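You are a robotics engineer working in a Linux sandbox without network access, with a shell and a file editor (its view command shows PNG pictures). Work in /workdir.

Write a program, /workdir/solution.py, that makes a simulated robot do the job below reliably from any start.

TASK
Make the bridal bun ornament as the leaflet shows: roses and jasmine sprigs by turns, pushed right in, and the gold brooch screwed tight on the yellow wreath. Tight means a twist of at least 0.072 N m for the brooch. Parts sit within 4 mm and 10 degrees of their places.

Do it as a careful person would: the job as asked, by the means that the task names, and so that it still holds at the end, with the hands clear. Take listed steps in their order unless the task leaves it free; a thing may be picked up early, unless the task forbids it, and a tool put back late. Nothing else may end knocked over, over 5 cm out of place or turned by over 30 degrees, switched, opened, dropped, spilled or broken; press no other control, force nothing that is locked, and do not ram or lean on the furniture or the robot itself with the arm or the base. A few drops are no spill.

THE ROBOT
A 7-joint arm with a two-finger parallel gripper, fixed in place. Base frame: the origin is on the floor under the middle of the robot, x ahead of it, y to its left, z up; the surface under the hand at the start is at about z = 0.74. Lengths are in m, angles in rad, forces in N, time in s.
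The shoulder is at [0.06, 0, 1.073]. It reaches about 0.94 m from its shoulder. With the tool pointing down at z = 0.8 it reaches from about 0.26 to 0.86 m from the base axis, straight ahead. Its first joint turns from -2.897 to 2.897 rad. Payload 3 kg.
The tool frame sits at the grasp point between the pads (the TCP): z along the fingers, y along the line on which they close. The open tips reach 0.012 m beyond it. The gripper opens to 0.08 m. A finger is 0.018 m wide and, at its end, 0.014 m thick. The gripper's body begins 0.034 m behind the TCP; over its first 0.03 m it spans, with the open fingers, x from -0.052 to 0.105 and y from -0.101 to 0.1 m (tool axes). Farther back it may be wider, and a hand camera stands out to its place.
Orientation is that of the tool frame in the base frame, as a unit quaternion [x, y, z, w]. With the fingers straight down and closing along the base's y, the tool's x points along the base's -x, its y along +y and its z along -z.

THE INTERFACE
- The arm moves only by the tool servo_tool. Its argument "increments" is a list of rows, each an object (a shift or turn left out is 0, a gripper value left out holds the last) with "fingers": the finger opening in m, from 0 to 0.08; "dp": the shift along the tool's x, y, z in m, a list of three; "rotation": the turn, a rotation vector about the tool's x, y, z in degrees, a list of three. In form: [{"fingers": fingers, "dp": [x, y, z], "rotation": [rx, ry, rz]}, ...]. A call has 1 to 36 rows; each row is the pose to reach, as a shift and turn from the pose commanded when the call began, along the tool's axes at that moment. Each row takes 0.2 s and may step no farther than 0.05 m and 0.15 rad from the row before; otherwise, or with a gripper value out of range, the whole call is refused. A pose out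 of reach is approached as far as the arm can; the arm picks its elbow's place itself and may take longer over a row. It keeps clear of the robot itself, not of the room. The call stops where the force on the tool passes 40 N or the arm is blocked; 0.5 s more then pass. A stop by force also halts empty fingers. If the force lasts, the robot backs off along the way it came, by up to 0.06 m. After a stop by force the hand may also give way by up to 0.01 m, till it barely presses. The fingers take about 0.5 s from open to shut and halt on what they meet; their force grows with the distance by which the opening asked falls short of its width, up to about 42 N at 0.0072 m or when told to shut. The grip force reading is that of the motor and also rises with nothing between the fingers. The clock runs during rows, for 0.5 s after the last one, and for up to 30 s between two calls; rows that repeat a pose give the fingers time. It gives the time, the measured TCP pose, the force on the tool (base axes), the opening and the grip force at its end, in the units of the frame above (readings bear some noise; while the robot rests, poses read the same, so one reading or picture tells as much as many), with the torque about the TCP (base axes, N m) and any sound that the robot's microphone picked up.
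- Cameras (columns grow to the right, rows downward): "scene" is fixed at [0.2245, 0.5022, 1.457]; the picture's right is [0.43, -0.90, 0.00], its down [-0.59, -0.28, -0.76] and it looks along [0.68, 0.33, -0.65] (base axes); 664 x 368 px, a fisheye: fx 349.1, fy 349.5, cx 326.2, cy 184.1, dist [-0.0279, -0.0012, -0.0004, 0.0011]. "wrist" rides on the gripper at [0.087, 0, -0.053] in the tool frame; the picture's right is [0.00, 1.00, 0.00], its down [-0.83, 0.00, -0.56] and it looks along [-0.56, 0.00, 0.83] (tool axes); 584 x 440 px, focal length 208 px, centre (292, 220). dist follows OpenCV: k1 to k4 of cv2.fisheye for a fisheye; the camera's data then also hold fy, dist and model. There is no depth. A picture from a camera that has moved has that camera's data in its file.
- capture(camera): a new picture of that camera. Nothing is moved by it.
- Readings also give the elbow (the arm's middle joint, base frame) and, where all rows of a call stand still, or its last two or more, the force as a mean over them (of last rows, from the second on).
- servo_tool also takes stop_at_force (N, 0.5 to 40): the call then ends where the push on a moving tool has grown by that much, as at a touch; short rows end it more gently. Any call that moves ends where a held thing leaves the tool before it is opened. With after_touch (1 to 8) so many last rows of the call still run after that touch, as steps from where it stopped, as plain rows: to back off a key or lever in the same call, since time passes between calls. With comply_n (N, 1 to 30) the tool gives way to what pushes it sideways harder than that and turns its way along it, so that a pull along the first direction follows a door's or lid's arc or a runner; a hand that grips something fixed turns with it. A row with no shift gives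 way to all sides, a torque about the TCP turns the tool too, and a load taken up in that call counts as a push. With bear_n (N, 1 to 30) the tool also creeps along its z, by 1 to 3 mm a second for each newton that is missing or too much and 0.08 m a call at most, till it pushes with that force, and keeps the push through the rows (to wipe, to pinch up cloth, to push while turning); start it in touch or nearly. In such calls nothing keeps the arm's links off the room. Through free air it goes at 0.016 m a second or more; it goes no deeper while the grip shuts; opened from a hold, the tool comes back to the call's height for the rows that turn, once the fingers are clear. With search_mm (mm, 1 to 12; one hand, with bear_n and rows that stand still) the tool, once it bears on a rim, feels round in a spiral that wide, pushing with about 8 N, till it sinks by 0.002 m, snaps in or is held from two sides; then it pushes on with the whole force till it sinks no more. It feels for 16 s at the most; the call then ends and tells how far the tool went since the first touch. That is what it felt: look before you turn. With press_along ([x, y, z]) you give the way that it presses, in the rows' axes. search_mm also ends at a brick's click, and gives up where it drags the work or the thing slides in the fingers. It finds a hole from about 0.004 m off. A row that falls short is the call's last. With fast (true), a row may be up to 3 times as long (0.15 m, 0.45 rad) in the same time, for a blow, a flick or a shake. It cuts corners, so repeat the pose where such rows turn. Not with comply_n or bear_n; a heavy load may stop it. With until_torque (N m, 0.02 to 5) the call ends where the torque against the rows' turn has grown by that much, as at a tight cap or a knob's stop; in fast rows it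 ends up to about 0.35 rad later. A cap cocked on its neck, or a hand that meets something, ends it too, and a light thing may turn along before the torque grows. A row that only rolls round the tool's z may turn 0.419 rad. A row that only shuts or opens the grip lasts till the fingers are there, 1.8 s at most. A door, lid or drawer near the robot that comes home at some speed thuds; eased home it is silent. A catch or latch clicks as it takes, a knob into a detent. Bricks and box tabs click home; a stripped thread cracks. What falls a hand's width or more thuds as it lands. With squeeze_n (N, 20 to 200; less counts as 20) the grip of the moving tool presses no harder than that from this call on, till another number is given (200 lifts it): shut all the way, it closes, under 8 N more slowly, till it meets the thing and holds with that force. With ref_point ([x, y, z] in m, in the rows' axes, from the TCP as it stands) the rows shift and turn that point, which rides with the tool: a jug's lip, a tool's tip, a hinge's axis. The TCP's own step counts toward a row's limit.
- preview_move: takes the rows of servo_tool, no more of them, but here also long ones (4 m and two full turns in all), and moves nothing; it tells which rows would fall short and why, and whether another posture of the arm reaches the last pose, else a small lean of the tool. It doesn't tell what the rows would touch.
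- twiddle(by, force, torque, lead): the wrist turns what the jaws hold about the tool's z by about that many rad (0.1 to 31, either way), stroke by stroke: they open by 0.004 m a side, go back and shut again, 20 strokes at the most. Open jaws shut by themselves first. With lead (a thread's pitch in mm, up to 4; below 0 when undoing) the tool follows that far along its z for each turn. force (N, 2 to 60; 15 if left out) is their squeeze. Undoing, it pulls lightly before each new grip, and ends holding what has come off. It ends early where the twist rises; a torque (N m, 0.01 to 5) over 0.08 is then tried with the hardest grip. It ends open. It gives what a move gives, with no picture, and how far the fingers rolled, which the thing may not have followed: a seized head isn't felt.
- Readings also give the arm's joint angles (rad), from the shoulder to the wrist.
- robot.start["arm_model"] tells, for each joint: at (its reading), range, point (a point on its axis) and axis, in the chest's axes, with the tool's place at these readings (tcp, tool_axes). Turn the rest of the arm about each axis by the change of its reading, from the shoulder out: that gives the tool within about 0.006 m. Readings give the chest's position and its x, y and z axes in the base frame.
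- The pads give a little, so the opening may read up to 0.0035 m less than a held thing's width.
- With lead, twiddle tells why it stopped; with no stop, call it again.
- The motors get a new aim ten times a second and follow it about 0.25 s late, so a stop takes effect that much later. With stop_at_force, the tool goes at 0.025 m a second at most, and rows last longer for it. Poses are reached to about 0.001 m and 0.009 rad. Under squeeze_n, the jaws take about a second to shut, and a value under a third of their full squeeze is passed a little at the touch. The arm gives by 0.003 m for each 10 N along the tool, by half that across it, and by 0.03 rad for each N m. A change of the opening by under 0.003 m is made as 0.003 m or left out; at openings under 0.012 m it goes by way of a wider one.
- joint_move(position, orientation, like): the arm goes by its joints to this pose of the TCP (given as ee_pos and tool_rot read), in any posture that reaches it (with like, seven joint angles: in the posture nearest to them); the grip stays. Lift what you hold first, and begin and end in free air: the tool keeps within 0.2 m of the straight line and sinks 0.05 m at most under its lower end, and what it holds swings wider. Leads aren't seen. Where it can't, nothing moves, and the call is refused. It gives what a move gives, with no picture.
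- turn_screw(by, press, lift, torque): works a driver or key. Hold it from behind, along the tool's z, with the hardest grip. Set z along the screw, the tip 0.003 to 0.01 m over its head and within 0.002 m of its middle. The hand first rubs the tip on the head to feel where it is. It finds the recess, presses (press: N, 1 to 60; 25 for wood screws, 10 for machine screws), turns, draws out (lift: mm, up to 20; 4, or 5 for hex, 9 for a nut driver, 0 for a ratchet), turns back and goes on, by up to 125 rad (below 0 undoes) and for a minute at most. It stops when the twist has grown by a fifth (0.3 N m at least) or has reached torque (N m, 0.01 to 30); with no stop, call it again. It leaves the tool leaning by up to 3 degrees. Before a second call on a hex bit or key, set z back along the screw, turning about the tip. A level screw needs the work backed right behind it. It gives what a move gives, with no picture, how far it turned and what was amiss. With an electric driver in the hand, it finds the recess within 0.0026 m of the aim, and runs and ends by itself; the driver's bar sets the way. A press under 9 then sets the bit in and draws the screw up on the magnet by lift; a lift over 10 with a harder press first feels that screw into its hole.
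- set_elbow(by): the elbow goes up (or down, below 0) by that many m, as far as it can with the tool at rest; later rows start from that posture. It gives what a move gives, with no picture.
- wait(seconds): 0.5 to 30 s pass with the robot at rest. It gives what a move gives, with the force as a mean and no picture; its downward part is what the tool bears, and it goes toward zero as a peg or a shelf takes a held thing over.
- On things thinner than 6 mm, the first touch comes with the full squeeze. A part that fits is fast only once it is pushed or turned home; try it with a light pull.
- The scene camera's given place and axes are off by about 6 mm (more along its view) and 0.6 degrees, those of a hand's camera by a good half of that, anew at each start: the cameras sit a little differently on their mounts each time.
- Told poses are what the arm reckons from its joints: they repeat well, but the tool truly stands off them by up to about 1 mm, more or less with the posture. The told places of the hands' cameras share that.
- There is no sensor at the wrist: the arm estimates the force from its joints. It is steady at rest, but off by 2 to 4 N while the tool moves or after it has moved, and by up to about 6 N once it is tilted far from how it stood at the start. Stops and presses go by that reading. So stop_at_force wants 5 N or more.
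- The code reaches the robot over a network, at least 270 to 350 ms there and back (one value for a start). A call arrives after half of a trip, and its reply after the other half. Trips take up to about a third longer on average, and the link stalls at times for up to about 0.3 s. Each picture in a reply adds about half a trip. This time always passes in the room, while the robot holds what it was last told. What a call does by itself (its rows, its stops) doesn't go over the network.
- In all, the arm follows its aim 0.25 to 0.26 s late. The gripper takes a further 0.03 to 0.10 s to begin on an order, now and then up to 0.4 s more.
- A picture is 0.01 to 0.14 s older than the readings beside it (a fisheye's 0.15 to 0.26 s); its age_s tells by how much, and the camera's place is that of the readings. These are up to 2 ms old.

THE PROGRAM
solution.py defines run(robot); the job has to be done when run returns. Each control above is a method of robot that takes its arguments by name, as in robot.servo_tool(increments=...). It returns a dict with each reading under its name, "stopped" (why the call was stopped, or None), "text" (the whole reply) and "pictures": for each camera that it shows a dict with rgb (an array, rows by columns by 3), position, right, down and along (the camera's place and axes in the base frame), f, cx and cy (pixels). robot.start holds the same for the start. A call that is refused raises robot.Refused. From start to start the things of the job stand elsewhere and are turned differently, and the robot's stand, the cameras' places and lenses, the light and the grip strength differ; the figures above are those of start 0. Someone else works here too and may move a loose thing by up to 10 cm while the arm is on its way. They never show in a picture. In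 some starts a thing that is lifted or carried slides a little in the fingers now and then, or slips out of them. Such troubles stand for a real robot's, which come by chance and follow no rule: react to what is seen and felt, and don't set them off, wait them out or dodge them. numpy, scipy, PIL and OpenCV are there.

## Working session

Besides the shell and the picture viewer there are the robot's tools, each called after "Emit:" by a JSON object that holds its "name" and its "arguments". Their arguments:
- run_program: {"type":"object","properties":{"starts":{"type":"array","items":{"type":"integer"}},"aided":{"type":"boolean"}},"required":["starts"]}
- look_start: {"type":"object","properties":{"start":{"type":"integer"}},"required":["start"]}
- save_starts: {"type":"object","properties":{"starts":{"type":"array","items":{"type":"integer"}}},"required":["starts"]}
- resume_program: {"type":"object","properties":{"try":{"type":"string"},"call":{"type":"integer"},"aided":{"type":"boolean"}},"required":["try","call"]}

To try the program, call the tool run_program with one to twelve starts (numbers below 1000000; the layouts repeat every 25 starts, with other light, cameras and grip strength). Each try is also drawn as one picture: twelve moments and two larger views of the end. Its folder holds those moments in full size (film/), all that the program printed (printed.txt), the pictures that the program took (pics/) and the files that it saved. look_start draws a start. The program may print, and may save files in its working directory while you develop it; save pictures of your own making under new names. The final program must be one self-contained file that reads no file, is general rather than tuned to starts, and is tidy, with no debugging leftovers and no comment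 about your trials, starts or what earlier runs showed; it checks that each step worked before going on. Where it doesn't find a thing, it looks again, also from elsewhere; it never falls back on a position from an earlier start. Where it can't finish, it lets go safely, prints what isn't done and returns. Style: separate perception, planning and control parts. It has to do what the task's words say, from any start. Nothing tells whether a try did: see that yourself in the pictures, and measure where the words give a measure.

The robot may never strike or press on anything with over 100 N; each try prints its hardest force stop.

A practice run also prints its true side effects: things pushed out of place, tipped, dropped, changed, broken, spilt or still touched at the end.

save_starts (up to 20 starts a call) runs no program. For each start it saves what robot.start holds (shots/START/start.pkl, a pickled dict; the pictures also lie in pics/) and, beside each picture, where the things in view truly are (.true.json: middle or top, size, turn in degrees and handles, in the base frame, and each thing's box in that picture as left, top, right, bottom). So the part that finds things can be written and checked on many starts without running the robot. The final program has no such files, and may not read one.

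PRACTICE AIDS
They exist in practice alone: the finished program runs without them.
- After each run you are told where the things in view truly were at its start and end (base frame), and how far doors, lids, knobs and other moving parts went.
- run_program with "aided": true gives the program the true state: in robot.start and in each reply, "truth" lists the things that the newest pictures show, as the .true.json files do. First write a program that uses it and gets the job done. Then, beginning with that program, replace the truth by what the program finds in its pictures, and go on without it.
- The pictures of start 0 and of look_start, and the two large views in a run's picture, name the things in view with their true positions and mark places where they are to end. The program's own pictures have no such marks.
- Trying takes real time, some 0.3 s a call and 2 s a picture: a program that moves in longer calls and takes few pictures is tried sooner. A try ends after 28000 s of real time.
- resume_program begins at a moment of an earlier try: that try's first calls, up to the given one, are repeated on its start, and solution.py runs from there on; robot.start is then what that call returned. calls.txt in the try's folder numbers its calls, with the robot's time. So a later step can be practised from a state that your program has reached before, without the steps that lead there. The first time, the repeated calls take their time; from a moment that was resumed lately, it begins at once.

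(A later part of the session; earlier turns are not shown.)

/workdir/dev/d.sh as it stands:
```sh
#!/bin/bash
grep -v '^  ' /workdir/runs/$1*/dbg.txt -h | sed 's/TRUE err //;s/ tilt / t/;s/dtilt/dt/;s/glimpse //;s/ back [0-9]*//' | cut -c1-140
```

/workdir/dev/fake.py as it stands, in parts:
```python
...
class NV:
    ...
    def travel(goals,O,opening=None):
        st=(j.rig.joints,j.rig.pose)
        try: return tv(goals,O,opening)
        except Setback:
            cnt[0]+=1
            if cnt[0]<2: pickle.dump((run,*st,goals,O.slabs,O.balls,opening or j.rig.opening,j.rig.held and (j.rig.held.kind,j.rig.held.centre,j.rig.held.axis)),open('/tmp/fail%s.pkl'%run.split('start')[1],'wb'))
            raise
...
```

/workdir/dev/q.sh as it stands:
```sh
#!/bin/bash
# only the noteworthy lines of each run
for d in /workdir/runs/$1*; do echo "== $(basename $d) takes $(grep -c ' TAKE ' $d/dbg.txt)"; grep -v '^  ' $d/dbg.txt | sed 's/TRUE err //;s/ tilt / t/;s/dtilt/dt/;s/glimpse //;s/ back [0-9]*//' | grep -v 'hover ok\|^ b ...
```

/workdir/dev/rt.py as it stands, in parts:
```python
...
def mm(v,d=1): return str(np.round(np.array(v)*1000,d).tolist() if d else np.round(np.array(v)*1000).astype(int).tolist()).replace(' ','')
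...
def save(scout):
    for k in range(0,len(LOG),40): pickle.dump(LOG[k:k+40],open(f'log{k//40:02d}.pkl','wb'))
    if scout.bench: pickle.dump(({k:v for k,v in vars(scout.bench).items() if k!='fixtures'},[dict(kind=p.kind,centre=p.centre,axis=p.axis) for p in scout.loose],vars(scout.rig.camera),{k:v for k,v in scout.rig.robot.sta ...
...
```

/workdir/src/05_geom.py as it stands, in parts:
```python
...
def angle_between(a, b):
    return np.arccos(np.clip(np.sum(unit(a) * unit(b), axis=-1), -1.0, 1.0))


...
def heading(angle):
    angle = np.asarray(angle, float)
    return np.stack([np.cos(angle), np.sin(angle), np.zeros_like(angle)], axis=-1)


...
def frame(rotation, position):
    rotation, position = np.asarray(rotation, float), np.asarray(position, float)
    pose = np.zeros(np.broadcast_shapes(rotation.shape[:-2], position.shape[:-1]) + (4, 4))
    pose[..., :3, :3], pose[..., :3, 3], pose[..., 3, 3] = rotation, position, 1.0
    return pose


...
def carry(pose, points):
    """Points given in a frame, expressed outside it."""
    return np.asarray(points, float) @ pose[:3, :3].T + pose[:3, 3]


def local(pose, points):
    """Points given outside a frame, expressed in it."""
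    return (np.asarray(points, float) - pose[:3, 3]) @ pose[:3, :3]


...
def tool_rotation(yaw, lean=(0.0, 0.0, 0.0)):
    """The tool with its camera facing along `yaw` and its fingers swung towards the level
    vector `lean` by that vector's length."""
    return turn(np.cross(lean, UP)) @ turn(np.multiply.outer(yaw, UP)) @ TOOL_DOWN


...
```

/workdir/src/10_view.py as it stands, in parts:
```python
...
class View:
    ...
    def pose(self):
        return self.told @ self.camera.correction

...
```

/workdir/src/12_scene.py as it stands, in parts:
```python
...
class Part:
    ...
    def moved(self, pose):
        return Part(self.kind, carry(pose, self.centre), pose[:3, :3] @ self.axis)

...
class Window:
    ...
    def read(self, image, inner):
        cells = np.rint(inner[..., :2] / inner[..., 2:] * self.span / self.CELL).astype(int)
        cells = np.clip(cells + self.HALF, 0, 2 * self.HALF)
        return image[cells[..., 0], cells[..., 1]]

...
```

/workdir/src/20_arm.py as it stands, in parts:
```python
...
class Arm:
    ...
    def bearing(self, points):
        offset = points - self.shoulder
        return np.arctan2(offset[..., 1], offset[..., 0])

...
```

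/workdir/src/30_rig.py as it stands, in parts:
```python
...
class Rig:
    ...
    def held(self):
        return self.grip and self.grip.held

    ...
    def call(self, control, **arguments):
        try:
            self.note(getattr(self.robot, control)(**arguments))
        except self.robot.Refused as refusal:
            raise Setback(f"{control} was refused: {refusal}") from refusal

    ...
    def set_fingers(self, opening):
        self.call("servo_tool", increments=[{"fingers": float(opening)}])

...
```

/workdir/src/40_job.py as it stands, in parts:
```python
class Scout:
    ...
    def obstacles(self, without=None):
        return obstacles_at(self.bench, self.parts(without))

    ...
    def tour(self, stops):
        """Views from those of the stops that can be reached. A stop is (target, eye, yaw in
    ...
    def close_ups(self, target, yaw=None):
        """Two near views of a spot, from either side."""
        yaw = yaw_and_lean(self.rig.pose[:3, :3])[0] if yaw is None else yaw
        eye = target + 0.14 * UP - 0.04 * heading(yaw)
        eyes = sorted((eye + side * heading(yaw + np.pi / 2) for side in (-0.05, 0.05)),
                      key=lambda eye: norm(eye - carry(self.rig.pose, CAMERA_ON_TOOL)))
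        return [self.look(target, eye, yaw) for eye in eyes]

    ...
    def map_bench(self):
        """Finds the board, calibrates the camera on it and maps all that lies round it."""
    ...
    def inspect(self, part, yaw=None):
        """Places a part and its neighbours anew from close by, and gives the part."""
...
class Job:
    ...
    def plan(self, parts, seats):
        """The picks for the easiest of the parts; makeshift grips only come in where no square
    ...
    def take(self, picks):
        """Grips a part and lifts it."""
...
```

Emit:
{"name": "run_program", "arguments": {"starts": [36,45,32,46], "aided": true}}

```text
start 36: the program ran to its end; ended at 1271 s after 488 calls; force stops 0; side effects: none; picture: runs/042_start36/film.png
truly, at the start (base frame, m): rose pin middle [0.588, 0.392, 0.765], turned 141.0 degrees; jasmine sprig middle [0.467, 0.449, 0.78], turned -5.0 degrees; rose pin middle [0.151, 0.626, 0.765], turned 115.0 degrees; jasmine sprig middle [0.282, 0.662, 0.765], turned -94.0 degrees; rose pin middle [0.23, 0.798, 0.765], turned -7.0 degrees; jasmine sprig middle [0.318, 0.749, 0.778], turned -68.0 degrees; rose pin middle [0.434, 0.658, 0.754], turned 87.0 degrees; jasmine sprig middle [0.414, 0.396, 0.78], turned -125.0 degrees; rose pin middle [0.25, 0.46, 0.749], turned 175.0 degrees; jasmine sprig middle [0.413, 0.344, 0.757], turned -27.0 degrees; crown wreath middle [0.177, 0.739, 0.768], turned -45.0 degrees; brooch middle [0.563, 0.354, 0.771], turned 135.0 degrees
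truly, at the end (base frame, m): rose pin middle [0.353, 0.508, 0.81], turned -30.0 degrees; jasmine sprig middle [0.422, 0.538, 0.811], turned 6.0 degrees; rose pin middle [0.372, 0.594, 0.81], turned -169.0 degrees; jasmine sprig middle [0.334, 0.53, 0.811], turned 29.0 degrees; rose pin middle [0.408, 0.514, 0.81], turned 79.0 degrees; jasmine sprig middle [0.4, 0.588, 0.81], turned 120.0 degrees; rose pin middle [0.419, 0.567, 0.81], turned 51.0 degrees; jasmine sprig middle [0.346, 0.582, 0.811], turned -131.0 degrees; rose pin middle [0.331, 0.557, 0.81], turned -57.0 degrees; jasmine sprig middle [0.381, 0.502, 0.81], turned 48.0 degrees; crown wreath middle [0.376, 0.548, 0.821], turned -118.0 degrees; brooch middle [0.377, 0.548, 0.836], turned -137.0 degrees; bun pad middle [0.377, 0.548, 0.793], turned -48.0 degrees; bun board middle [0.372, 0.545, 0.759], turned -45.0 degrees; bun ornament leaflet middle [0.533, 0.744, 0.873], turned -45.0 degrees
The ornament is finished.

start 45: the program ran to its end; ended at 1599 s after 646 calls; force stops 0; side effects: none; picture: runs/042_start45/film.png
truly, at the start (base frame, m): rose pin middle [0.719, 0.508, 0.753], turned -133.0 degrees; jasmine sprig middle [0.542, 0.466, 0.765], turned -135.0 degrees; rose pin middle [0.543, 0.681, 0.763], turned -3.0 degrees; jasmine sprig middle [0.385, 0.677, 0.765], turned 46.0 degrees; rose pin middle [0.561, 0.505, 0.765], turned -50.0 degrees; jasmine sprig middle [0.346, 0.779, 0.765], turned 12.0 degrees; rose pin middle [0.376, 0.471, 0.765], turned -138.0 degrees; jasmine sprig middle [0.452, 0.337, 0.766], turned -90.0 degrees; rose pin middle [0.233, 0.597, 0.765], turned 177.0 degrees; jasmine sprig middle [0.516, 0.33, 0.765], turned 150.0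 degrees; crown wreath middle [0.248, 0.739, 0.768], turned -45.0 degrees; brooch middle [0.634, 0.354, 0.771], turned 135.0 degrees; bun pad middle [0.45, 0.552, 0.793], turned -45.0 degrees; bun board middle [0.443, 0.544, 0.759], turned -45.0 degrees
truly, at the end (base frame, m): rose pin middle [0.489, 0.573, 0.81], turned -66.0 degrees; jasmine sprig middle [0.416, 0.585, 0.811], turned 152.0 degrees; rose pin middle [0.479, 0.519, 0.81], turned -163.0 degrees; jasmine sprig middle [0.469, 0.593, 0.81], turned 89.0 degrees; rose pin middle [0.441, 0.598, 0.81], turned -100.0 degrees; jasmine sprig middle [0.492, 0.544, 0.811], turned 155.0 degrees; rose pin middle [0.426, 0.511, 0.81], turned -60.0 degrees; jasmine sprig middle [0.406, 0.533, 0.81], turned 101.0 degrees; rose pin middle [0.402, 0.561, 0.81], turned -71.0 degrees; jasmine sprig middle [0.453, 0.507, 0.81], turned -54.0 degrees; crown wreath middle [0.447, 0.552, 0.821], turned -36.0 degrees; brooch middle [0.447, 0.552, 0.836], turned -114.0 degrees; bun pad middle [0.447, 0.552, 0.793], turned -46.0 degrees; bun board middle [0.443, 0.545, 0.759], turned -45.0 degrees; bun ornament leaflet middle [0.625, 0.766, 0.873], turned -45.0 degrees
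Trying again: the rose is not in the fingers.
Trying again: the jasmine is not where it was.
Trying again: the jasmine has slid in the fingers.
Trying again: the jasmine is not where it was.
The ornament is finished.

start 32: the program ran to its end; ended at 1381 s after 527 calls; force stops 0; side effects: none; picture: runs/042_start32/film.png
truly, at the start (base frame, m): rose pin middle [0.291, 0.429, 0.762], turned -45.0 degrees; jasmine sprig middle [0.503, 0.414, 0.78], turned -5.0 degrees; rose pin middle [0.321, 0.4, 0.764], turned 9.0 degrees; jasmine sprig middle [0.367, 0.744, 0.766], turned 76.0 degrees; rose pin middle [0.412, 0.307, 0.749], turned -109.0 degrees; jasmine sprig middle [0.32, 0.737, 0.765], turned 23.0 degrees; rose pin middle [0.699, 0.23, 0.766], turned -164.0 degrees; jasmine sprig middle [0.445, 0.34, 0.765], turned 78.0 degrees; rose pin middle [0.08, 0.735, 0.749], turned -145.0 degrees; jasmine sprig middle [0.443, 0.274, 0.752], turned 31.0 degrees; crown wreath middle [0.213, 0.704, 0.768], turned -45.0 degrees; brooch middle [0.598, 0.318, 0.771], turned 135.0 degrees
truly, at the end (base frame, m): rose pin middle [0.369, 0.521, 0.81], turned 66.0 degrees; jasmine sprig middle [0.461, 0.505, 0.81], turned -24.0 degrees; rose pin middle [0.408, 0.559, 0.81], turned 9.0 degrees; jasmine sprig middle [0.436, 0.554, 0.811], turned 129.0 degrees; rose pin middle [0.447, 0.48, 0.81], turned -150.0 degrees; jasmine sprig middle [0.383, 0.546, 0.811], turned -71.0 degrees; rose pin middle [0.394, 0.472, 0.81], turned -175.0 degrees; jasmine sprig middle [0.373, 0.493, 0.81], turned -5.0 degrees; rose pin middle [0.456, 0.534, 0.81], turned -109.0 degrees; jasmine sprig middle [0.421, 0.468, 0.81], turned -5.0 degrees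; crown wreath middle [0.414, 0.513, 0.821], turned -91.0 degrees; brooch middle [0.415, 0.513, 0.836], turned 175.0 degrees; bun pad middle [0.415, 0.513, 0.793], turned -45.0 degrees; bun board middle [0.407, 0.509, 0.759], turned -45.0 degrees; bun ornament leaflet middle [0.615, 0.716, 0.873], turned -39.0 degrees
The ornament is finished.

start 46: the program ran to its end; ended at 1676 s after 668 calls; force stops 0; side effects: none; picture: runs/042_start46/film.png
truly, at the start (base frame, m): rose pin middle [0.661, 0.348, 0.765], turned -71.0 degrees; jasmine sprig middle [0.503, 0.371, 0.765], turned 139.0 degrees; rose pin middle [0.294, 0.476, 0.765], turned 130.0 degrees; jasmine sprig middle [0.39, 0.753, 0.764], turned -29.0 degrees; rose pin middle [0.293, 0.417, 0.764], turned -55.0 degrees; jasmine sprig middle [0.364, 0.773, 0.752], turned -132.0 degrees; rose pin middle [0.557, 0.501, 0.765], turned 115.0 degrees; jasmine sprig middle [0.379, 0.329, 0.766], turned 132.0 degrees; rose pin middle [0.115, 0.611, 0.764], turned 173.0 degrees; jasmine sprig middle [0.558, 0.345, 0.765], turned -9.0 degrees; crown wreath middle [0.213, 0.704, 0.768], turned -45.0 degrees; brooch middle [0.598, 0.318, 0.771], turned 135.0 degrees
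truly, at the end (base frame, m): rose pin middle [0.392, 0.475, 0.81], turned -25.0 degrees; jasmine sprig middle [0.379, 0.549, 0.81], turned 21.0 degrees; rose pin middle [0.367, 0.524, 0.81], turned -66.0 degrees; jasmine sprig middle [0.372, 0.496, 0.81], turned -177.0 degrees; rose pin middle [0.446, 0.485, 0.81], turned 50.0 degrees; jasmine sprig middle [0.458, 0.51, 0.811], turned -86.0 degrees; rose pin middle [0.454, 0.539, 0.81], turned 119.0 degrees; jasmine sprig middle [0.42, 0.471, 0.81], turned -62.0 degrees; rose pin middle [0.405, 0.563, 0.81], turned -164.0 degrees; jasmine sprig middle [0.433, 0.558, 0.811], turned 48.0 degrees; crown wreath middle [0.412, 0.517, 0.821], turned -20.0 degrees; brooch middle [0.413, 0.517, 0.836], turned -101.0 degrees; bun pad middle [0.413, 0.517, 0.793], turned -44.0 degrees; bun board middle [0.407, 0.509, 0.759], turned -45.0 degrees; bun ornament leaflet middle [0.622, 0.696, 0.873], turned -43.0 degrees
Trying again: the rose is not in the fingers.
Trying again: the jasmine is not where it was.
Trying again: the brooch has slid in the fingers.
The ornament is finished.
```

```bash
cd /workdir; dev/q.sh 042
```

```text
== 042_start32 takes 19
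426s v55 SEATS 2:-0.3 6:-0.9 4:-0.1 8:-0.6 
476s v57 NUDGE [105,-151,2] t71 c5.0 lean 5
1126s v137 FIT brooch t0 c0.2 lean 0
1370s v139 TWISTS 0.89 inf inf inf inf 1.47 0.03 0.02 0.02 0.02
1376s v141 SEATS 2:-0.3 6:-0.7 4:-1.2 8:-0.3 0:-0.5 1:0.5 5:-0.1 9:0.4 3:-0.5 7:0.5 wreath:0.0 brooch:-1.2 
1380s v142 END real 2223 cpu 158 taken 12 tight True
== 042_start36 takes 16
116s v19 SEATS 6:-0.5 
154s v21 NUDGE [-52,138,0] t93 c9.6 lean 2
990s v128 FIT brooch t0 c0.1 lean 0
1260s v130 TWISTS 0.16 inf inf inf 1.60 inf inf 1.55 0.02 0.02 0.01 0.02
1266s v132 SEATS 6:-0.0 8:-0.1 2:-0.6 4:-1.0 0:-0.8 1:0.6 5:0.7 9:0.3 7:0.2 3:0.3 wreath:0.0 brooch:-1.2 
1270s v133 END real 2206 cpu 117 taken 12 tight True
== 042_start45 takes 22
383s v54 SEATS 8:-0.6 6:-0.3 4:-0.7 2:-1.6 
415s v56 NUDGE [-58,179,1] t132 c14.2 lean 28
450s v58 TAKE rose [-56,176,0] t139 a172k-25d11 c13.7 lean 24 [-0.2,-0.0,-0.2] dt 1 (138)
459s v59 SETBACK there is no free way
463s v59 LAY_DOWN [-56,176,0] t139 c20.0 lean 24
496s v61 NUDGE [-87,176,-1] t139 c9.2 lean 28
537s v63 NUDGE [-114,173,0] t139 c10.5 lean 26
601s v68 TAKE rose [281,-77,10] t180 a-150d9 c7.6 lean 30 [0.4,-0.2,-0.4] dt -0 (180)
616s v70 SETBACK the rose is not in the fingers
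 bun 6 ('[-0.1,0.2,0.0]', -0.1) E[-0.3,-0.0]-0.0 
638s v76 SURVEY missing 0
1015s v127 SEATS 8:-0.6 6:-0.2 4:-0.7 2:-1.5 0:-0.1 9:0.1 3:1.4 1:0.2 5:0.0 
1028s v129 SETBACK the jasmine is not where it was
1135s v138 FIT 7 t25 c1.6 lean 38
 139 held NONE 0.00 0.01 d[-0.0,0.2,-0.0] a35d4>a35d4 [-72.2,-21.6,-20.4] dt -0 (25)
1139s v140 SETBACK the jasmine has slid in the fingers
1151s v140 LAY_DOWN [250,-75,15] t75 c0.7 lean 40
1168s v142 SETBACK the jasmine is not where it was
 bun 6 ('[-0.0,0.2,0.0]', 0.2) E[-0.2,-0.1]0.1 blooms E[-0.7,-0.3]0.1
1193s v148 SURVEY missing 0
1362s v173 FIT brooch t0 c0.1 lean 0
1589s v175 TWISTS inf inf inf 1.71 0.02 0.02 0.03 0.04
1595s v177 SEATS 8:-0.4 6:-0.4 4:-0.8 2:-1.5 0:-0.4 9:0.2 3:0.2 1:0.2 5:0.6 7:0.6 wreath:0.0 brooch:-1.2 
1599s v178 END real 2404 cpu 186 taken 12 tight True
== 042_start46 takes 25
 bun 6 ('[0.1,0.1,-0.0]', -0.0) E[1.0,-0.6]-0.1 
174s v26 SURVEY missing 0
570s v73 FIT 4 t25 c0.5 lean 34
574s v74 SETBACK the rose is not in the fingers
 bun 6 ('[0.1,0.0,0.0]', -0.0) E[1.0,-0.7]-0.1 
598s v80 SURVEY missing 0
697s v93 LAY_DOWN [250,75,15] t90 c0.6 lean 10
716s v95 SETBACK the jasmine is not where it was
1345s v169 FIT brooch t0 c0.2 lean 0
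 170 held NONE  [1.4,0.2,2.5] dt -4 (4)
1350s v171 SETBACK the brooch has slid in the fingers
1396s v176 FIT brooch t0 c0.2 lean 0
1666s v178 TWISTS inf inf inf inf inf 1.52 0.02 0.01 0.13 0.04
1672s v180 SEATS 8:0.1 2:-0.2 6:0.0 0:-0.4 4:-1.1 3:0.2 5:0.7 9:0.7 1:0.5 7:0.8 wreath:0.0 brooch:-1.0 
1675s v181 END real 2520 cpu 152 taken 12 tight True
```

```bash
cd /workdir; nproc; dev/d.sh 042_start45 | grep -v 'hover ok\|^ bun 2 (\|held ok\|SEATS\|FINISH\| slide' | sed -n '/NUDGE/,$p' | cut -c1-75 | head -44; echo; dev/d.sh 042_start46 | grep -v 'hover ok\|^ bun 2 (\|held ok\|SEATS\|FINISH\| slide\|FIT [0-9]' | cut -c1-80
```

```text
2
415s v56 NUDGE [-58,179,1] t132 c14.2 lean 28
450s v58 TAKE rose [-56,176,0] t139 a172k-25d11 c13.7 lean 24 [-0.2,-0.0,-0
459s v59 SETBACK there is no free way
463s v59 LAY_DOWN [-56,176,0] t139 c20.0 lean 24
496s v61 NUDGE [-87,176,-1] t139 c9.2 lean 28
537s v63 NUDGE [-114,173,0] t139 c10.5 lean 26
561s v65 TAKE rose [-111,178,0] t139 a-177k28d13 c15.0 lean 29 [0.3,-0.2,-0
577s v66 LAY_DOWN [275,-75,15] t138 c4.8 lean 13
601s v68 TAKE rose [281,-77,10] t180 a-150d9 c7.6 lean 30 [0.4,-0.2,-0.4] d
616s v70 SETBACK the rose is not in the fingers
 bun 6 ('[-0.1,0.2,0.0]', -0.1) E[-0.3,-0.0]-0.0 
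638s v76 SURVEY missing 0
658s v78 TAKE rose [307,-101,12] t59 a35d6 c0.8 lean 24 [-0.1,0.4,-0.8] dt 
676s v81 FIT 0 t25 c0.2 lean 14
718s v87 TAKE jasmine [203,-83,13] t90 a50d6 c2.7 lean 40 [0.5,0.4,-0.2] dt
739s v90 FIT 9 t25 c1.9 lean 50
788s v96 TAKE jasmine [274,72,13] t90 a40d6 c2.8 lean 50 [0.2,0.2,-0.3] dt 
806s v99 FIT 3 t25 c1.2 lean 42
844s v105 TAKE jasmine [-219,92,14] t87 a-70d4 c3.6 lean 17 [0.1,0.3,-0.0] 
858s v106 LAY_DOWN [-275,-75,15] t75 c0.8 lean 5
881s v108 TAKE jasmine [-274,-75,13] t73 a35d6 c1.9 lean 38 [0.4,0.2,-1.0] 
901s v111 FIT 1 t25 c0.8 lean 42
940s v117 TAKE jasmine [110,18,11] t94 a110d6 c5.1 lean 16 [0.4,0.9,-0.7] d
953s v118 LAY_DOWN [275,-75,15] t100 c0.8 lean 10
970s v120 TAKE jasmine [278,-81,14] t71 a30d6 c1.6 lean 41 [-0.3,0.2,-0.5] 
988s v123 FIT 5 t25 c0.9 lean 38
1028s v129 SETBACK the jasmine is not where it was
1044s v131 TAKE jasmine [79,-166,-3] t180 a-169d9 c7.2 lean 11 [-0.3,0.6,-0
1065s v132 LAY_DOWN [275,-75,15] t110 c3.0 lean 58
1087s v134 TAKE jasmine [279,-86,15] t69 a35d4 c2.1 lean 34 [0.1,0.3,0.1] d
1135s v138 FIT 7 t25 c1.6 lean 38
 139 held NONE 0.00 0.01 d[-0.0,0.2,-0.0] a35d4>a35d4 [-72.2,-21.6,-20.4] d
1139s v140 SETBACK the jasmine has slid in the fingers
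1151s v140 LAY_DOWN [250,-75,15] t75 c0.7 lean 40
1168s v142 SETBACK the jasmine is not where it was
 bun 6 ('[-0.0,0.2,0.0]', 0.2) E[-0.2,-0.1]0.1 blooms E[-0.7,-0.3]0.1
1193s v148 SURVEY missing 0
1219s v150 TAKE jasmine [53,-71,14] t70 a40d6 c2.2 lean 30 [0.2,0.4,-0.0] d
1245s v153 FIT 7 t25 c1.4 lean 34
1305s v161 TAKE wreath [-275,0,21] t0 a-30d4 c0.8 lean 30 [0.2,-0.0,-1.0] d
1322s v164 FIT wreath t0 c0.6 lean 30
1346s v170 TAKE brooch [270,0,27] t0 a-0d2 c0.1 lean 0 [0.0,-0.4,0.2] dt 0 
1362s v173 FIT brooch t0 c0.1 lean 0
1589s v175 TWISTS inf inf inf 1.71 0.02 0.02 0.03 0.04

71s v12 TAKE jasmine [164,-14,13] t90 a92k6d7 c5.3 lean 2 [0.3,-1.2,-0.0] dt -0 
86s v13 LAY_DOWN [275,-75,15] t90 c0.5 lean 2
117s v15 TAKE rose [286,51,12] t91 a60d6 c1.7 lean 31 [0.2,-1.4,-0.6] dt 1 (90)
 bun 6 ('[0.1,0.1,-0.0]', -0.0) E[1.0,-0.6]-0.1 
174s v26 SURVEY missing 0
211s v30 TAKE rose [117,115,13] t91 a90d4 c3.5 lean 1 [0.4,-1.1,0.0] dt 1 (90)
224s v31 LAY_DOWN [250,75,15] t90 c0.5 lean 0
245s v33 TAKE rose [250,75,12] t91 a60d6 c1.2 lean 31 [0.3,-1.5,-0.6] dt 1 (90)
304s v42 TAKE rose [-55,-88,13] t90 a90d4 c3.5 lean 0 [0.6,-1.3,0.1] dt 0 (90)
318s v43 LAY_DOWN [250,75,15] t90 c0.5 lean 0
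336s v45 TAKE rose [250,75,13] t90 a55d6 c0.9 lean 35 [0.3,-1.1,0.0] dt 0 (90)
406s v54 TAKE rose [-20,-157,0] t139 a-150d6 c4.6 lean 11 [-0.4,-1.0,-0.4] dt 1 
420s v55 LAY_DOWN [275,75,15] t100 c1.2 lean 50
445s v57 TAKE rose [268,76,13] t72 a35d6 c0.8 lean 37 [0.7,-1.4,-0.8] dt 0 (72)
508s v66 TAKE rose [-270,-142,0] t139 a-140d9 c6.8 lean 10 [0.8,-1.1,-0.4] dt 1 
521s v67 LAY_DOWN [-250,-75,15] t100 c1.4 lean 40
546s v69 TAKE rose [-250,-67,13] t73 a50d6 c1.1 lean 23 [0.8,-0.6,-1.3] dt 1 (72
574s v74 SETBACK the rose is not in the fingers
 bun 6 ('[0.1,0.0,0.0]', -0.0) E[1.0,-0.7]-0.1 
598s v80 SURVEY missing 0
621s v82 TAKE rose [-255,-100,13] t59 a35d6 c0.6 lean 24 [1.1,-0.4,-0.7] dt 0 (5
679s v91 TAKE jasmine [256,-72,14] t69 a-100d9 c5.4 lean 31 [-0.3,-0.9,-0.4] dt 
697s v93 LAY_DOWN [250,75,15] t90 c0.6 lean 10
716s v95 SETBACK the jasmine is not where it was
740s v97 TAKE jasmine [294,-74,9] t180 a-150d9 c6.6 lean 30 [0.1,-0.6,-0.8] dt -
755s v98 LAY_DOWN [275,75,15] t100 c1.5 lean 50
787s v100 TAKE jasmine [257,-73,14] t71 a20d6 c2.0 lean 51 [-0.1,-1.6,-0.7] dt -
849s v109 TAKE jasmine [267,80,14] t71 a30d6 c1.0 lean 41 [0.5,-1.7,-0.3] dt -1 
922s v118 TAKE jasmine [108,-147,-2] t180 a-160d9 c7.0 lean 20 [0.5,-1.0,-0.6] d
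936s v119 LAY_DOWN [275,-75,15] t110 c2.6 lean 50
961s v121 TAKE jasmine [266,-78,14] t71 a35d6 c1.2 lean 36 [-0.3,-0.7,-0.5] dt -
1029s v130 TAKE jasmine [-202,158,3] t81 a-106k-40d10 c9.6 lean 33 [1.1,-0.8,0.5
1043s v131 LAY_DOWN [250,75,15] t90 c0.6 lean 13
1071s v133 TAKE jasmine [244,76,13] t71 a35d6 c1.4 lean 36 [0.8,-2.2,-0.7] dt -1
1129s v142 TAKE jasmine [-175,171,-1] t138 a157k-2d8 c10.1 lean 19 [1.3,-1.2,-1.
1142s v143 LAY_DOWN [-275,-75,15] t138 c4.8 lean 19
1161s v145 TAKE jasmine [-275,-76,11] t138 a120d6 c4.7 lean 18 [1.0,-0.3,-0.8] d
1173s v146 LAY_DOWN [-275,-75,15] t100 c1.1 lean 20
1194s v148 TAKE jasmine [-269,-72,13] t72 a35d6 c1.6 lean 37 [0.7,-0.0,-0.9] dt 
1286s v157 TAKE wreath [-275,0,21] t0 a-30d4 c0.9 lean 30 [0.9,-1.1,-1.0] dt 0 (
1303s v160 FIT wreath t0 c0.8 lean 30
1329s v166 TAKE brooch [270,0,27] t0 a-0d2 c0.2 lean 0 [0.6,-1.2,-0.4] dt 0 (0)
1345s v169 FIT brooch t0 c0.2 lean 0
 170 held NONE  [1.4,0.2,2.5] dt -4 (4)
1350s v171 SETBACK the brooch has slid in the fingers
1356s v171 LAY_DOWN [275,75,21] t0 c0.0 lean 0
1380s v173 TAKE brooch [274,73,16] t0 a-0d2 c0.2 lean 0 [0.4,-1.5,-0.7] dt 0 (0)
1396s v176 FIT brooch t0 c0.2 lean 0
1666s v178 TWISTS inf inf inf inf inf 1.52 0.02 0.01 0.13 0.04
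1675s v181 END real 2520 cpu 152 taken 12 tight True
```

```bash
cd /workdir; grep -n '^def ' src/12_scene.py | tr '\n' ' ' | sed 's/([^)]*)//g;s/def //g'; echo; sed -n '/^def outline_of/,$p' src/12_scene.py
```

```text
66:table_grid: 72:seen_from_above: 77:disc: 82:largest_patch: 87:large_patches: 92:find_leaflet: 119:assumed_leaflet: 124:behind_leaflet: 133:survey_bench: 159:bun_balls: 169:holder_balls: 177:behind_balls: 187:in_sight: 196:plain_backdrop: 208:ring_mean: 216:find_bun): 229:fit_blooms: 321:guess_pin: 340:outline_of: 371:edge_offsets: 388:outline_gaps: 409:fit_pin, leash=, reaches=): 434:confirm_pin: 443:locate_pin: 451:find_pins: 471:triangulate: 482:fit_disc: 495:nearest_views: 500:find_disc: 509:find_parts, heights=TABLE_LEVELS): 517:find_again: 525:glimpse: 535:slide_between: 557:find_seated: 571:shows_colour: 
def outline_of(view, part):
    """Points on the part's outline as the view shows it: for each tint the points in
    space and the outward normals in the picture."""
    first, second = across(part.axis)
    angles = np.linspace(0, 2 * np.pi, 36, endpoint=False)
    spokes = np.outer(np.cos(angles), first) + np.outer(np.sin(angles), second)
    pieces = []
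    for tint, profile in OUTLINES[part.kind]:
        cloud = np.vstack([part.at(place) + radius * spokes for place, radius in profile])
        hull = cloud[cv2.convexHull(np.float32(view.project(cloud)), returnPoints=False).ravel()]
        corners = view.project(hull)
        sides = np.roll(corners, -1, 0) - corners
        normals = unit(sides[:, ::-1] * [1, -1])
        length = np.concatenate([[0.0], np.cumsum(norm(sides))])
        steps = np.arange(0.0, length[-1], 1.2)
        k = np.searchsorted(length, steps, side="right") - 1
        share = ((steps - length[k]) / norm(sides)[k])[:, None]
        pieces.append((tint, hull[k] + share * (np.roll(hull, -1, 0) - hull)[k], normals[k],
                       corners, normals))
    bloom_first = (view.eye - part.at(-0.009)) @ part.axis > 0
    outlines = []
    for index, (tint, points, normals, _, _) in enumerate(pieces):
        beyond = view.project(points) + normals
        keep = np.ones(len(points), bool)
        for other, (other_tint, _, _, corners, faces) in enumerate(pieces):
            if other != index and (other_tint == tint or (other > index) == bloom_first):
                keep &= np.max(beyond @ faces.T - np.sum(corners * faces, 1), axis=1) > 0.5
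        outlines.append((tint, points[keep], normals[keep]))
    return outlines


def edge_offsets(view, tint, pixels, normals, reach):
    """How far along each normal the tint truly ends (pixels), and how surely."""
    step, lag = 0.5, 3
    offsets = np.arange(-reach - lag * step, reach + (lag + 0.5) * step, step)
    where = pixels[:, None] + offsets[:, None] * normals[:, None]
    shade = view.at_pixels(where, view.tints[tint])
    change = norm(ndimage.gaussian_filter1d(view.at_pixels(where), 1.2, axis=1, order=1))
    fall = np.maximum(shade[:, :-2 * lag] - shade[:, 2 * lag:], 0)
    nearness = np.exp(-0.5 * (offsets[lag:-lag] / reach) ** 2)
    best = np.argmax(fall * np.sqrt(change[:, lag:-lag]) * nearness, axis=1)
    rows = np.arange(len(pixels))
    window = best[:, None] + np.arange(2 * lag + 1)
    ridge = change[rows[:, None], window]
    ridge = np.maximum(ridge - 0.7 * ridge.max(1, keepdims=True), 0) + 1e-9
    return np.sum(ridge * offsets[window], 1) / ridge.sum(1), ramp(fall[rows, best], 0.1, 0.4)


def outline_gaps(view, part, bench, others, reach):
    """How the edges in a view bear on a pin's pose, for each piece of its outline that shows:
    (is it the stalk, how each point moves with the pose, its gap, its weight, its agreement)."""
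    scale = view.focal / norm(view.eye - part.centre)
    for tint, points, normals in outline_of(view, part):
        clear = in_sight(view, points, bench, others) if len(points) else np.zeros(0, bool)
        if tint == "white":
            clear &= view.sample(points, plain_backdrop(view, bench)) > 0.9
        if clear.any():
            points, normals = points[clear], normals[clear]
            pixels, span = view.project(points), max(reach * scale, 2.0)
            gaps, sure = edge_offsets(view, tint, pixels, normals, span)
            moves = [*np.eye(3), *(np.cross(swing, points - part.centre) / SWING_ARM
                                   for swing in across(part.axis))]
            slopes = np.column_stack([np.sum((view.project(points + 1e-4 * move) - pixels) * normals, 1)
                                      for move in moves]) / 1e-4
            noise = 0.4 + (0.0002 if tint == "stalk" else 0.0006) * scale
            weights = np.sqrt(sure / (1 + (gaps / max(noise, 0.4 * span)) ** 2)) / noise
            yield tint == "stalk", slopes, gaps, weights, sure * (np.abs(gaps) < 0.6 + 2 * noise)


def fit_pin(views, part, bench, others=(), leash=(1.0, 1.0), reaches=(5, 5, 4, 3, 2, 1.5, 1.5)):
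    """Fits a pin's outline to the edges in the views, within `reaches` (mm) of it. `leash` says
    how readily it shifts and swings from where it is. Gives the pin, the shares of the head's
    and the stalk's outline that were found, and the number of views that bear it out."""
    first, shares, witnesses = part, [0.0, 0.0], 0
    for reach in reaches:
        pieces = [list(outline_gaps(view, part, bench, others, reach / 1000)) for view in views]
        if not any(pieces):
            break
        is_stalk, slopes, gaps, weights, hits = zip(*sum(pieces, []))
        swings = np.array(across(part.axis))
        strayed = np.append(part.centre - first.centre,
                            swings @ np.cross(first.axis, part.axis) * SWING_ARM)
        weights, pull = np.concatenate(weights), 1 / np.repeat(leash, (3, 2))
        design = np.vstack([np.vstack(slopes) * weights[:, None], np.diag(pull), np.eye(5) / 0.003])
        wanted = np.concatenate([np.concatenate(gaps) * weights, -pull * strayed, np.zeros(5)])
        change = np.linalg.lstsq(design, wanted, rcond=None)[0]
        part = Part(part.kind, part.centre + change[:3], turn(change[3:] @ swings / SWING_ARM) @ part.axis)
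        is_stalk, hits = np.repeat(is_stalk, list(map(len, hits))), np.concatenate(hits)
        shares = [hits[mask].sum() / max(mask.sum(), 1) for mask in (~is_stalk, is_stalk)]
        witnesses = sum(sum(piece[4].sum() for piece in seen) * norm(view.eye - part.centre) / view.focal > 0.015
                        for view, seen in zip(views, pieces))
    return part, *shares, witnesses


def confirm_pin(views, bench, guess, others):
    """The pin that the views show near the guess; None if they show none."""
    pin, head, stalk, witnesses = fit_pin(views, guess, bench, others)
    if pin.axis[2] > 0.94 and head > 0.8:
        pin, stalk = fit_pin(views, replace(pin, axis=UP), bench, others, (1.0, 1e-6), (2, 1.5))[0], 1.0
    apart = all(norm(pin.centre - other.centre) > 0.018 for other in others)
    return pin if apart and witnesses > 1 and head > 0.65 and stalk > 0.6 else None


def locate_pin(views, bench, kind, point, place, others):
    """The pin that has the given place on its axis near `point`; None if the views show none."""
    views = nearest_views(views, point)
    if len(views) < 2:
        return None
    return confirm_pin(views, bench, guess_pin(views, bench, kind, point, place, others), others)


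def find_pins(views, layers, others):
    """The further loose pins that the views show, found by their heads or else by their calyxes."""
    leads, pins = [], []
    for kind, pieces in OUTLINES.items():
        tint = pieces[-1][0]
        pattern = [(1.0, tint, 0.0, 0.009), (-0.8, tint, 0.018, 0.023), (0.5, "green", 0.0, 0.007)]
        leads += [(score, kind, point, 0.0) for score, point in layers.peaks(pattern, 0.45)[:14]]
    leads.sort(key=lambda lead: -lead[0])
    calyxes = layers.peaks([(1.0, "green", 0.0, 0.004), (-1.0, "green", 0.012, 0.018)], 0.3)[:16]
    leads += [(score, kind, point, -0.014) for score, point in calyxes for kind in OUTLINES]
    for _, kind, point, place in leads:
        known = others + pins
        explained = any(np.any(norm(part.balls[:, :3] - point) < part.balls[:, 3] + 0.006) for part in known)
        x, y, z = local(layers.bench.bun, point)
        if not explained and (np.hypot(x, y) < 0.07) == (z > EYELET_HEIGHT):
            pin = locate_pin(views, layers.bench, kind, point, place, known)
            pins += [] if pin is None else [pin]
    return pins


def triangulate(eyes, points):
    """The point nearest to the rays from the eyes through the points, and each ray's miss."""
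    ways = unit(np.array(points) - eyes)
    squash = np.eye(3) - ways[:, :, None] * ways[:, None]
    weights = (0.1 / norm(np.array(points) - eyes)[:, None, None]) ** 2
    middle = np.mean(points, 0)
    pulls = (weights * squash @ (np.array(points) - middle)[..., None]).sum(0)[:, 0]
    point = middle + np.linalg.solve((weights * squash).sum(0) + 1e-4 * np.eye(3), pulls)
    return point, norm(np.cross(ways, point - eyes))


def fit_disc(views, part):
    """The wreath or the brooch placed by the round edges on its top; None unless two views agree."""
    for reach in (0.007, 0.002):
        sights = [(view, find_circle(view, part.centre, part.axis, radius, reach, contrast))
                  for view in views for radius, contrast in TOP_EDGES[part.kind]]
        sights = [(view, seen) for view, seen in sights if seen is not None]
        if len({view for view, _ in sights}) < 2:
            return None
        centre, misses = triangulate([view.eye for view, _ in sights], [seen for _, seen in sights])
        part = replace(part, centre=centre)
    return part if np.median(misses) < 0.001 else None


def nearest_views(views, point):
    return sorted((view for view in views if view.shows(point)),
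                  key=lambda view: norm(view.eye - point))[:6]


def find_disc(views, layers, kind):
    """The wreath or the brooch where the views show it, else None."""
    for (_, centre), rise in product(layers.peaks(FACES[kind], 1.0)[:3], (0.0, 0.007, -0.006)):
        part = fit_disc(nearest_views(views, centre), Part(kind, centre + rise * UP, UP))
        if part is not None:
            return part
    return None


def find_parts(views, bench, known=(), heights=TABLE_LEVELS):
    """The parts that the views show at about these heights, besides the known ones."""
    layers = Layers(views, bench, heights)
    discs = [find_disc(views, layers, kind) for kind in FACES if all(part.kind != kind for part in known)]
    discs = [part for part in discs if part is not None]
    return discs + find_pins(views, layers, [*known, *discs])


def find_again(views, bench, part, others):
    """A known part as the views show it now; None if it is no longer about there."""
    if part.kind in FACES:
        return fit_disc(views, part)
    return (locate_pin(views, bench, part.kind, part.centre, 0.0, others)
            or confirm_pin(views, bench, part, others))


def glimpse(view, bench, part, others):
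    """A part as one view shows it close to where it is expected; None if it isn't there."""
    if part.kind in FACES:
        sights = (find_circle(view, part.centre, part.axis, radius, 0.004, contrast)
                  for radius, contrast in TOP_EDGES[part.kind])
        return next((replace(part, centre=seen) for seen in sights if seen is not None), None)
    pin, head, stalk, _ = fit_pin([view], part, bench, others, (0.0005, 0.0007), (4, 3, 2, 1.5, 1.5))
    return pin if max(head, stalk) > 0.6 else None


def slide_between(before, after, held, bench, others):
    """How far a held pin has slid back along its axis from one view to the next, told by the
    pattern of its head and calyx; None if that pattern isn't found again."""
    side = unit(np.cross(held.axis, CAMERA_ON_TOOL - held.centre))
    places, angles = grid_of(np.arange(-0.022, HEAD_TOP + 0.001, 0.0007), np.linspace(0.6, np.pi - 0.6, 17))
    radii = np.interp(places, *np.transpose([ring for _, profile in OUTLINES[held.kind] for ring in profile]))
    skin = held.at(places) + radii[:, None] * heading(angles) @ [side, np.cross(side, held.axis), held.axis]
    skin = skin[in_sight(before, carry(before.tool, skin), bench, others)]
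    slides, asides = grid_of(np.arange(-0.003, 0.012, 0.0004), np.linspace(-0.002, 0.002, 9))
    tries = carry(after.tool, skin + (np.outer(slides, held.axis) + np.outer(asides, side))[:, None])
    weights = in_sight(after, tries, bench, others)[..., None]

    def pattern(view, points):
        shades = np.sqrt(view.sample(points)) * weights
        mean = shades.sum(1, keepdims=True) / np.maximum(weights.sum(1, keepdims=True), 1)
        return unit((shades - weights * mean).reshape(len(tries), -1))

    likeness = np.sum(pattern(before, carry(before.tool, skin)) * pattern(after, tries), axis=1)
    likeness[weights.sum((1, 2)) < 150] = 0.0
    return slides[likeness.argmax()] if likeness.max() > 0.5 else None


def find_seated(views, bench, home, others):
    """The part that the views show in a seat, right home or not; None if they show none there."""
    for part in map(home.raised, (0.0, 0.007, 0.014, 0.021)):
        if part.kind in FACES:
            part = fit_disc(views, part)
        else:
            part, head, _, witnesses = fit_pin(views, part, bench, others, (1.0, 1e-6))
            if head < 0.6 or witnesses < 2 or not all(shows_colour(view, part) for view in views):
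                continue
        if part is not None and norm(np.cross(part.centre - home.centre, home.axis)) < 0.008:
            return part
    return None


def shows_colour(view, part):
    """Whether the part's own colour shows where it should be."""
    _, tint, inner, outer = FACES[part.kind][0] if part.kind in FACES else (1, OUTLINES[part.kind][-1][0], 0, 0.009)
    plane = np.array(across(part.axis if part.kind in FACES else unit(view.eye - part.centre)))
    points = part.centre + (inner + outer) / 2 * heading(np.arange(24) * np.pi / 12)[:, :2] @ plane
    return np.mean(view.sample(points, np.maximum(view.tints[tint], view.tints["green"]))) > 0.4
```

```bash
cd /workdir; sed -n '1,/^def ring_marks\|^def holder_marks/p' src/10_view.py | head -190
```

```text
# =============================================================================
# Perception
# =============================================================================

class Camera:
    """What is learnt of the wrist camera in a run and shared by all its views: how far it
    truly sits off its told place, and how it renders the table and the board."""

    def __init__(self):
        self.correction = np.eye(4)
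        self.wood = np.array([190.0, 140.0, 80.0])
        self.blue = np.array([15.0, 105.0, 200.0])

    def learn_colours(self, view, board):
        grid = np.stack(np.meshgrid(np.linspace(-1, 1, 40), np.linspace(-1, 1, 20), [0.0]), -1)
        grid = grid.reshape(-1, 3)
        rim = grid[np.abs(grid).max(1) == 1] * [*(BOARD_HALF + 0.04), 0] - BOARD_THICK * UP
        self.wood = np.median(view.sample(carry(board, rim)), 0)
        self.blue = np.median(view.sample(carry(board, grid * [*BOARD_HALF, 0])), 0)

    def unclipped(self, rgb):
        """The picture with the red restored where brightly lit wood has run out of it."""
        red, green, blue = np.moveaxis(rgb, -1, 0)
        wooden = (red > 242) & (np.abs(blue / (green + 1) - self.wood[2] / self.wood[1]) < 0.16)
        red = np.where(wooden, np.maximum(red, green * self.wood[0] / self.wood[1]), red)
        return np.stack([red, green, blue], -1)

    def tints(self, rgb):
        """How green, red, white, yellow and wooden each pixel is, from 0 to 1, and how like a
        stalk: green, or else a thin dark line, as a stem shows from afar."""
        level = np.median(rgb[is_blue(rgb), 2]) / self.blue[2] if is_blue(rgb).sum() > 5000 else 1.0
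        rgb = self.unclipped(rgb) / np.clip(level, 0.6, 1.5)
        off_plane = np.cross(self.blue, self.wood)
        off_plane /= off_plane[1]
        unmix = np.linalg.pinv(np.array([self.wood, self.blue]))
        wood, blue = np.moveaxis(rgb @ unmix, -1, 0)
        rgb = rgb * 140.0 / self.wood[1]
        excess = rgb @ off_plane
        r, g, b = np.moveaxis(rgb, -1, 0)
        grey = np.minimum(wood, blue / 0.5)
        tints = {"green": excess / (0.2 * g + 16) * ramp(g / (r + 1), 0.85, 1.0),
                 "red": ramp((r - 1.9 * g + 25) / (r + g + 20), 0.1, 0.55) * ramp(
                     (r + 25) / (b + 5), 1.2, 1.8),
                 "white": ramp(grey, 0.12, 0.45) * ramp(blue / (np.abs(wood) + 0.02), 0.14, 0.3),
                 "yellow": ramp(excess, 8, 25) * ramp(r / (g + 1), 0.95, 1.1),
                 "wood": ramp(wood, 0.1, 0.2) * ramp(-np.abs(blue) / (np.abs(wood) + 0.02), -0.2, -0.12)
                 * ramp(-np.abs(excess), -18, -12)}
        round_it = cv2.morphologyEx(np.float32(r + b), cv2.MORPH_CLOSE, np.ones((5, 5)))
        thin = ramp(1 - (r + b + 20) / (round_it + 20), 0.15, 0.5) * (1 - tints["white"])
        tints["stalk"] = np.maximum(tints["green"], 0.6 * thin)
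        return {name: np.clip(tint, 0, 1).astype(np.float32) for name, tint in tints.items()}


def ramp(value, low, high):
    return np.clip((value - low) / (high - low), 0.0, 1.0)


class View:
    """A picture of the wrist camera with the means to measure in it."""

    def __init__(self, picture, camera, tool, opening):
        self.rgb = np.asarray(picture["rgb"], np.float32)
        axes = np.column_stack([picture["right"], picture["down"], picture["along"]])
        self.told = frame(Rotation.from_matrix(axes).as_matrix(), picture["position"])
        self.focal = float(picture["f"])
        self.middle = np.array([picture["cx"], picture["cy"]]) - 0.5
        self.camera, self.tool, self.opening = camera, tool, opening
        self.backdrop = None

    @property
    def pose(self):
        return self.told @ self.camera.correction

    @cached_property
    def tints(self):
        return self.camera.tints(self.rgb)

    @property
    def eye(self):
        return self.pose[:3, 3]

    def project(self, points):
        inner = local(self.pose, points)
        return self.middle + self.focal * inner[..., :2] / np.maximum(inner[..., 2:], 1e-3)

    def rays(self, pixels):
        flat = (np.asarray(pixels, float) - self.middle) / self.focal
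        return unit(np.concatenate([flat, np.ones_like(flat[..., :1])], -1)) @ self.pose[:3, :3].T

    def on_level(self, pixels, height):
        """Where the pixels' rays meet a level plane."""
        rays, eye = self.rays(pixels), self.eye
        return eye + rays * (height - eye[2]) / np.minimum(rays[..., 2:], -1e-3)

    def at_pixels(self, pixels, image=None):
        image = self.rgb if image is None else image
        where = [pixels[..., 1], pixels[..., 0]]
        if image.ndim == 2:
            return ndimage.map_coordinates(image, where, order=1, mode="nearest")
        return np.stack([self.at_pixels(pixels, image[..., k]) for k in range(image.shape[2])], -1)

    def sample(self, points, image=None):
        return self.at_pixels(self.project(points), image)

    def shows(self, points):
        """Which points fall in the picture and are not behind the hand."""
        pixels = self.project(points)
        inside = np.all((pixels > 3) & (pixels < np.array(self.rgb.shape[1::-1]) - 4), axis=-1)
        eye = local(self.tool, self.eye)
        return inside & ~hand_hides(eye, local(self.tool, points), self.opening)


class PinchedView(View):
    """A view for measuring a soft part that the fingers narrow to a share of its width."""

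    def __init__(self, view, share):
        vars(self).update(vars(view))
        self.share, self.opening = share, view.opening / share

    def project(self, points):
        return super().project(carry(self.tool, local(self.tool, points) * [1.0, self.share, 1.0]))


def hand_hides(eye, points, opening):
    """Which points (tool frame) the fingers or the gripper's body hide from the camera."""
    low, high = hand_boxes(opening)
    way = (points - eye)[..., None, :]
    way = np.where(np.abs(way) < 1e-9, 1e-9, way)
    first = (low[:SIGHT_BOXES] - 0.001 - eye) / way
    second = (high[:SIGHT_BOXES] + 0.001 - eye) / way
    enter, leave = np.minimum(first, second).max(-1), np.maximum(first, second).min(-1)
    return np.any((enter < leave) & (enter < 1.0) & (leave > 0.0), axis=-1)


def is_blue(rgb):
    red, green, blue = np.moveaxis(rgb, -1, 0)
    return (blue > 1.9 * red + 8) & (blue > 1.15 * green) & (green > red)


def find_board(view):
    """The board's frame and whether all of it shows; (None, False) if none of it does."""
    mask = cv2.morphologyEx(is_blue(view.rgb).astype(np.uint8), cv2.MORPH_OPEN, np.ones((3, 3)))
    count, labels, stats, _ = cv2.connectedComponentsWithStats(mask)
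    top = TABLE_Z + BOARD_THICK
    for label in sorted(range(1, count), key=lambda k: -stats[k, cv2.CC_STAT_AREA])[:3]:
        points = view.on_level(np.argwhere(labels == label)[:, ::-1], top)
        corners = cv2.boxPoints(cv2.minAreaRect(np.float32(points[:, :2] * 1000))) / 1000
        long_side, short_side = sorted(np.diff(corners[:3], axis=0), key=lambda s: -norm(s))
        size, middle = norm(np.array([long_side, short_side])), corners.mean(0)
        if len(points) < 400 or norm(middle) > 1.2 or np.any(size > 2 * BOARD_HALF + 0.2):
            continue
        yaw = np.arctan2(long_side[1], long_side[0])
        if heading(yaw + np.pi / 2)[:2] @ middle < 0:
            yaw += np.pi
        whole = np.all(np.abs(size - 2 * BOARD_HALF) < 0.03)
        return frame(turn(yaw * UP), [*middle, top]), bool(whole)
    return None, False


def find_circle(view, centre, normal, radius, reach, contrast):
    """The middle of a round edge near `centre`, in the circle's plane, or None.
    `contrast` weighs the colours so that the inside is brighter than the outside."""
    first, second = across(normal)
    angles = np.linspace(0, 2 * np.pi, 32, endpoint=False)
    spokes = np.column_stack([np.cos(angles), np.sin(angles)])
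    plane = np.array([first, second])
    if not view.shows(centre + radius * spokes @ plane).all():
        return None
    if angle_between(view.eye - centre, normal) > np.radians(60):
        return None
    step = 0.00025
    half = int((radius + reach + 0.003) / step)
    grid = np.stack(np.meshgrid(*[np.arange(-half, half + 1) * step] * 2, indexing="ij"), -1)
    patch = ndimage.gaussian_filter(view.sample(centre + grid @ plane) @ np.array(contrast), 1.2)
    slope = np.stack(np.gradient(patch), -1)
    soft = slope / np.sqrt(norm(slope)[..., None] + 0.5)
    span = int(reach / step)
    votes = np.zeros((2 * span + 1, 2 * span + 1))
    for spoke in spokes:
        i, j = np.round(half - span + spoke * radius / step).astype(int)
        votes -= soft[i:i + 2 * span + 1, j:j + 2 * span + 1] @ spoke
    middle = (np.array(np.unravel_index(votes.argmax(), votes.shape)) - span) * step
    radii = radius + np.linspace(-0.0015, 0.0015, 31)
    design = np.column_stack([spokes, np.ones(len(spokes))])
    for _ in range(2):
        where = (middle + radii[None, :, None] * spokes[:, None]) / step + half
        fall = -sum(spokes[:, k:k + 1] * ndimage.map_coordinates(
            slope[..., k], [where[..., 0], where[..., 1]], order=1) for k in (0, 1))
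        peak = np.maximum(fall - 0.6 * fall.max(1, keepdims=True), 0) + 1e-9
        edges = peak @ radii / peak.sum(1)
```

```bash
cd /workdir; cat > dev/s18.py <<'EOF'
exec(open('/workdir/dev/rt.py').read())
def run(robot):
    j=Job(robot);s=j.scout;rig=j.rig;rng=np.random.default_rng(int(abs(robot.start['ee_pos'][0]+robot.start['joint angles'][0])*1e5))
    try:
        s.map_bench();B=s.bench
        for kind,side in (('wreath',-1),('brooch',1)):
            try:
                p=s.inspect([p for p in s.loose if p.kind==kind][0]);j.take(j.plan([p],SEATS[kind]))
                goals=[]
                for _ in range(10):
                    spot=carry(B.board,[side*rng.uniform(.03,.27),rng.uniform(-.05,.06),rng.uniform(.09,.17)])
                    goals.append(frame(tool_rotation(rig.arm.bearing(spot)+rng.uniform(-1,1),rng.uniform(.2,.8)*heading(rng.uniform(0,6.3))),spot)[None])
                rig.travel(goals,s.obstacles());print(kind,'drop tilt %.0f h %.0f'%(np.degrees(angle_between(rig.held.moved(rig.pose).axis,UP)),local(B.board,rig.pose[:3,3])[2]*1000),end=' ')
                rig.grip=None;rig.set_fingers(.07);rig.call('wait',seconds=2)
            except Setback as e: print('fail',e)
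        V=s.tour(SURVEY_STOPS)
        for kind in ('wreath','brooch'):
            t=[t for v in V for t in v.truth if kind in t['name']]
            if t:
                print('|',kind,mm(local(B.board,t[-1]['centre']),0),'tilt',t[-1]['tilt'],end=' ')
                with suppress(Setback): s.close_ups(np.array(t[-1]['centre']))
    finally: save(s)
EOF
echo "exec(open('/workdir/dev/s18.py').read())" > solution.py
```

```text
(no output)
```

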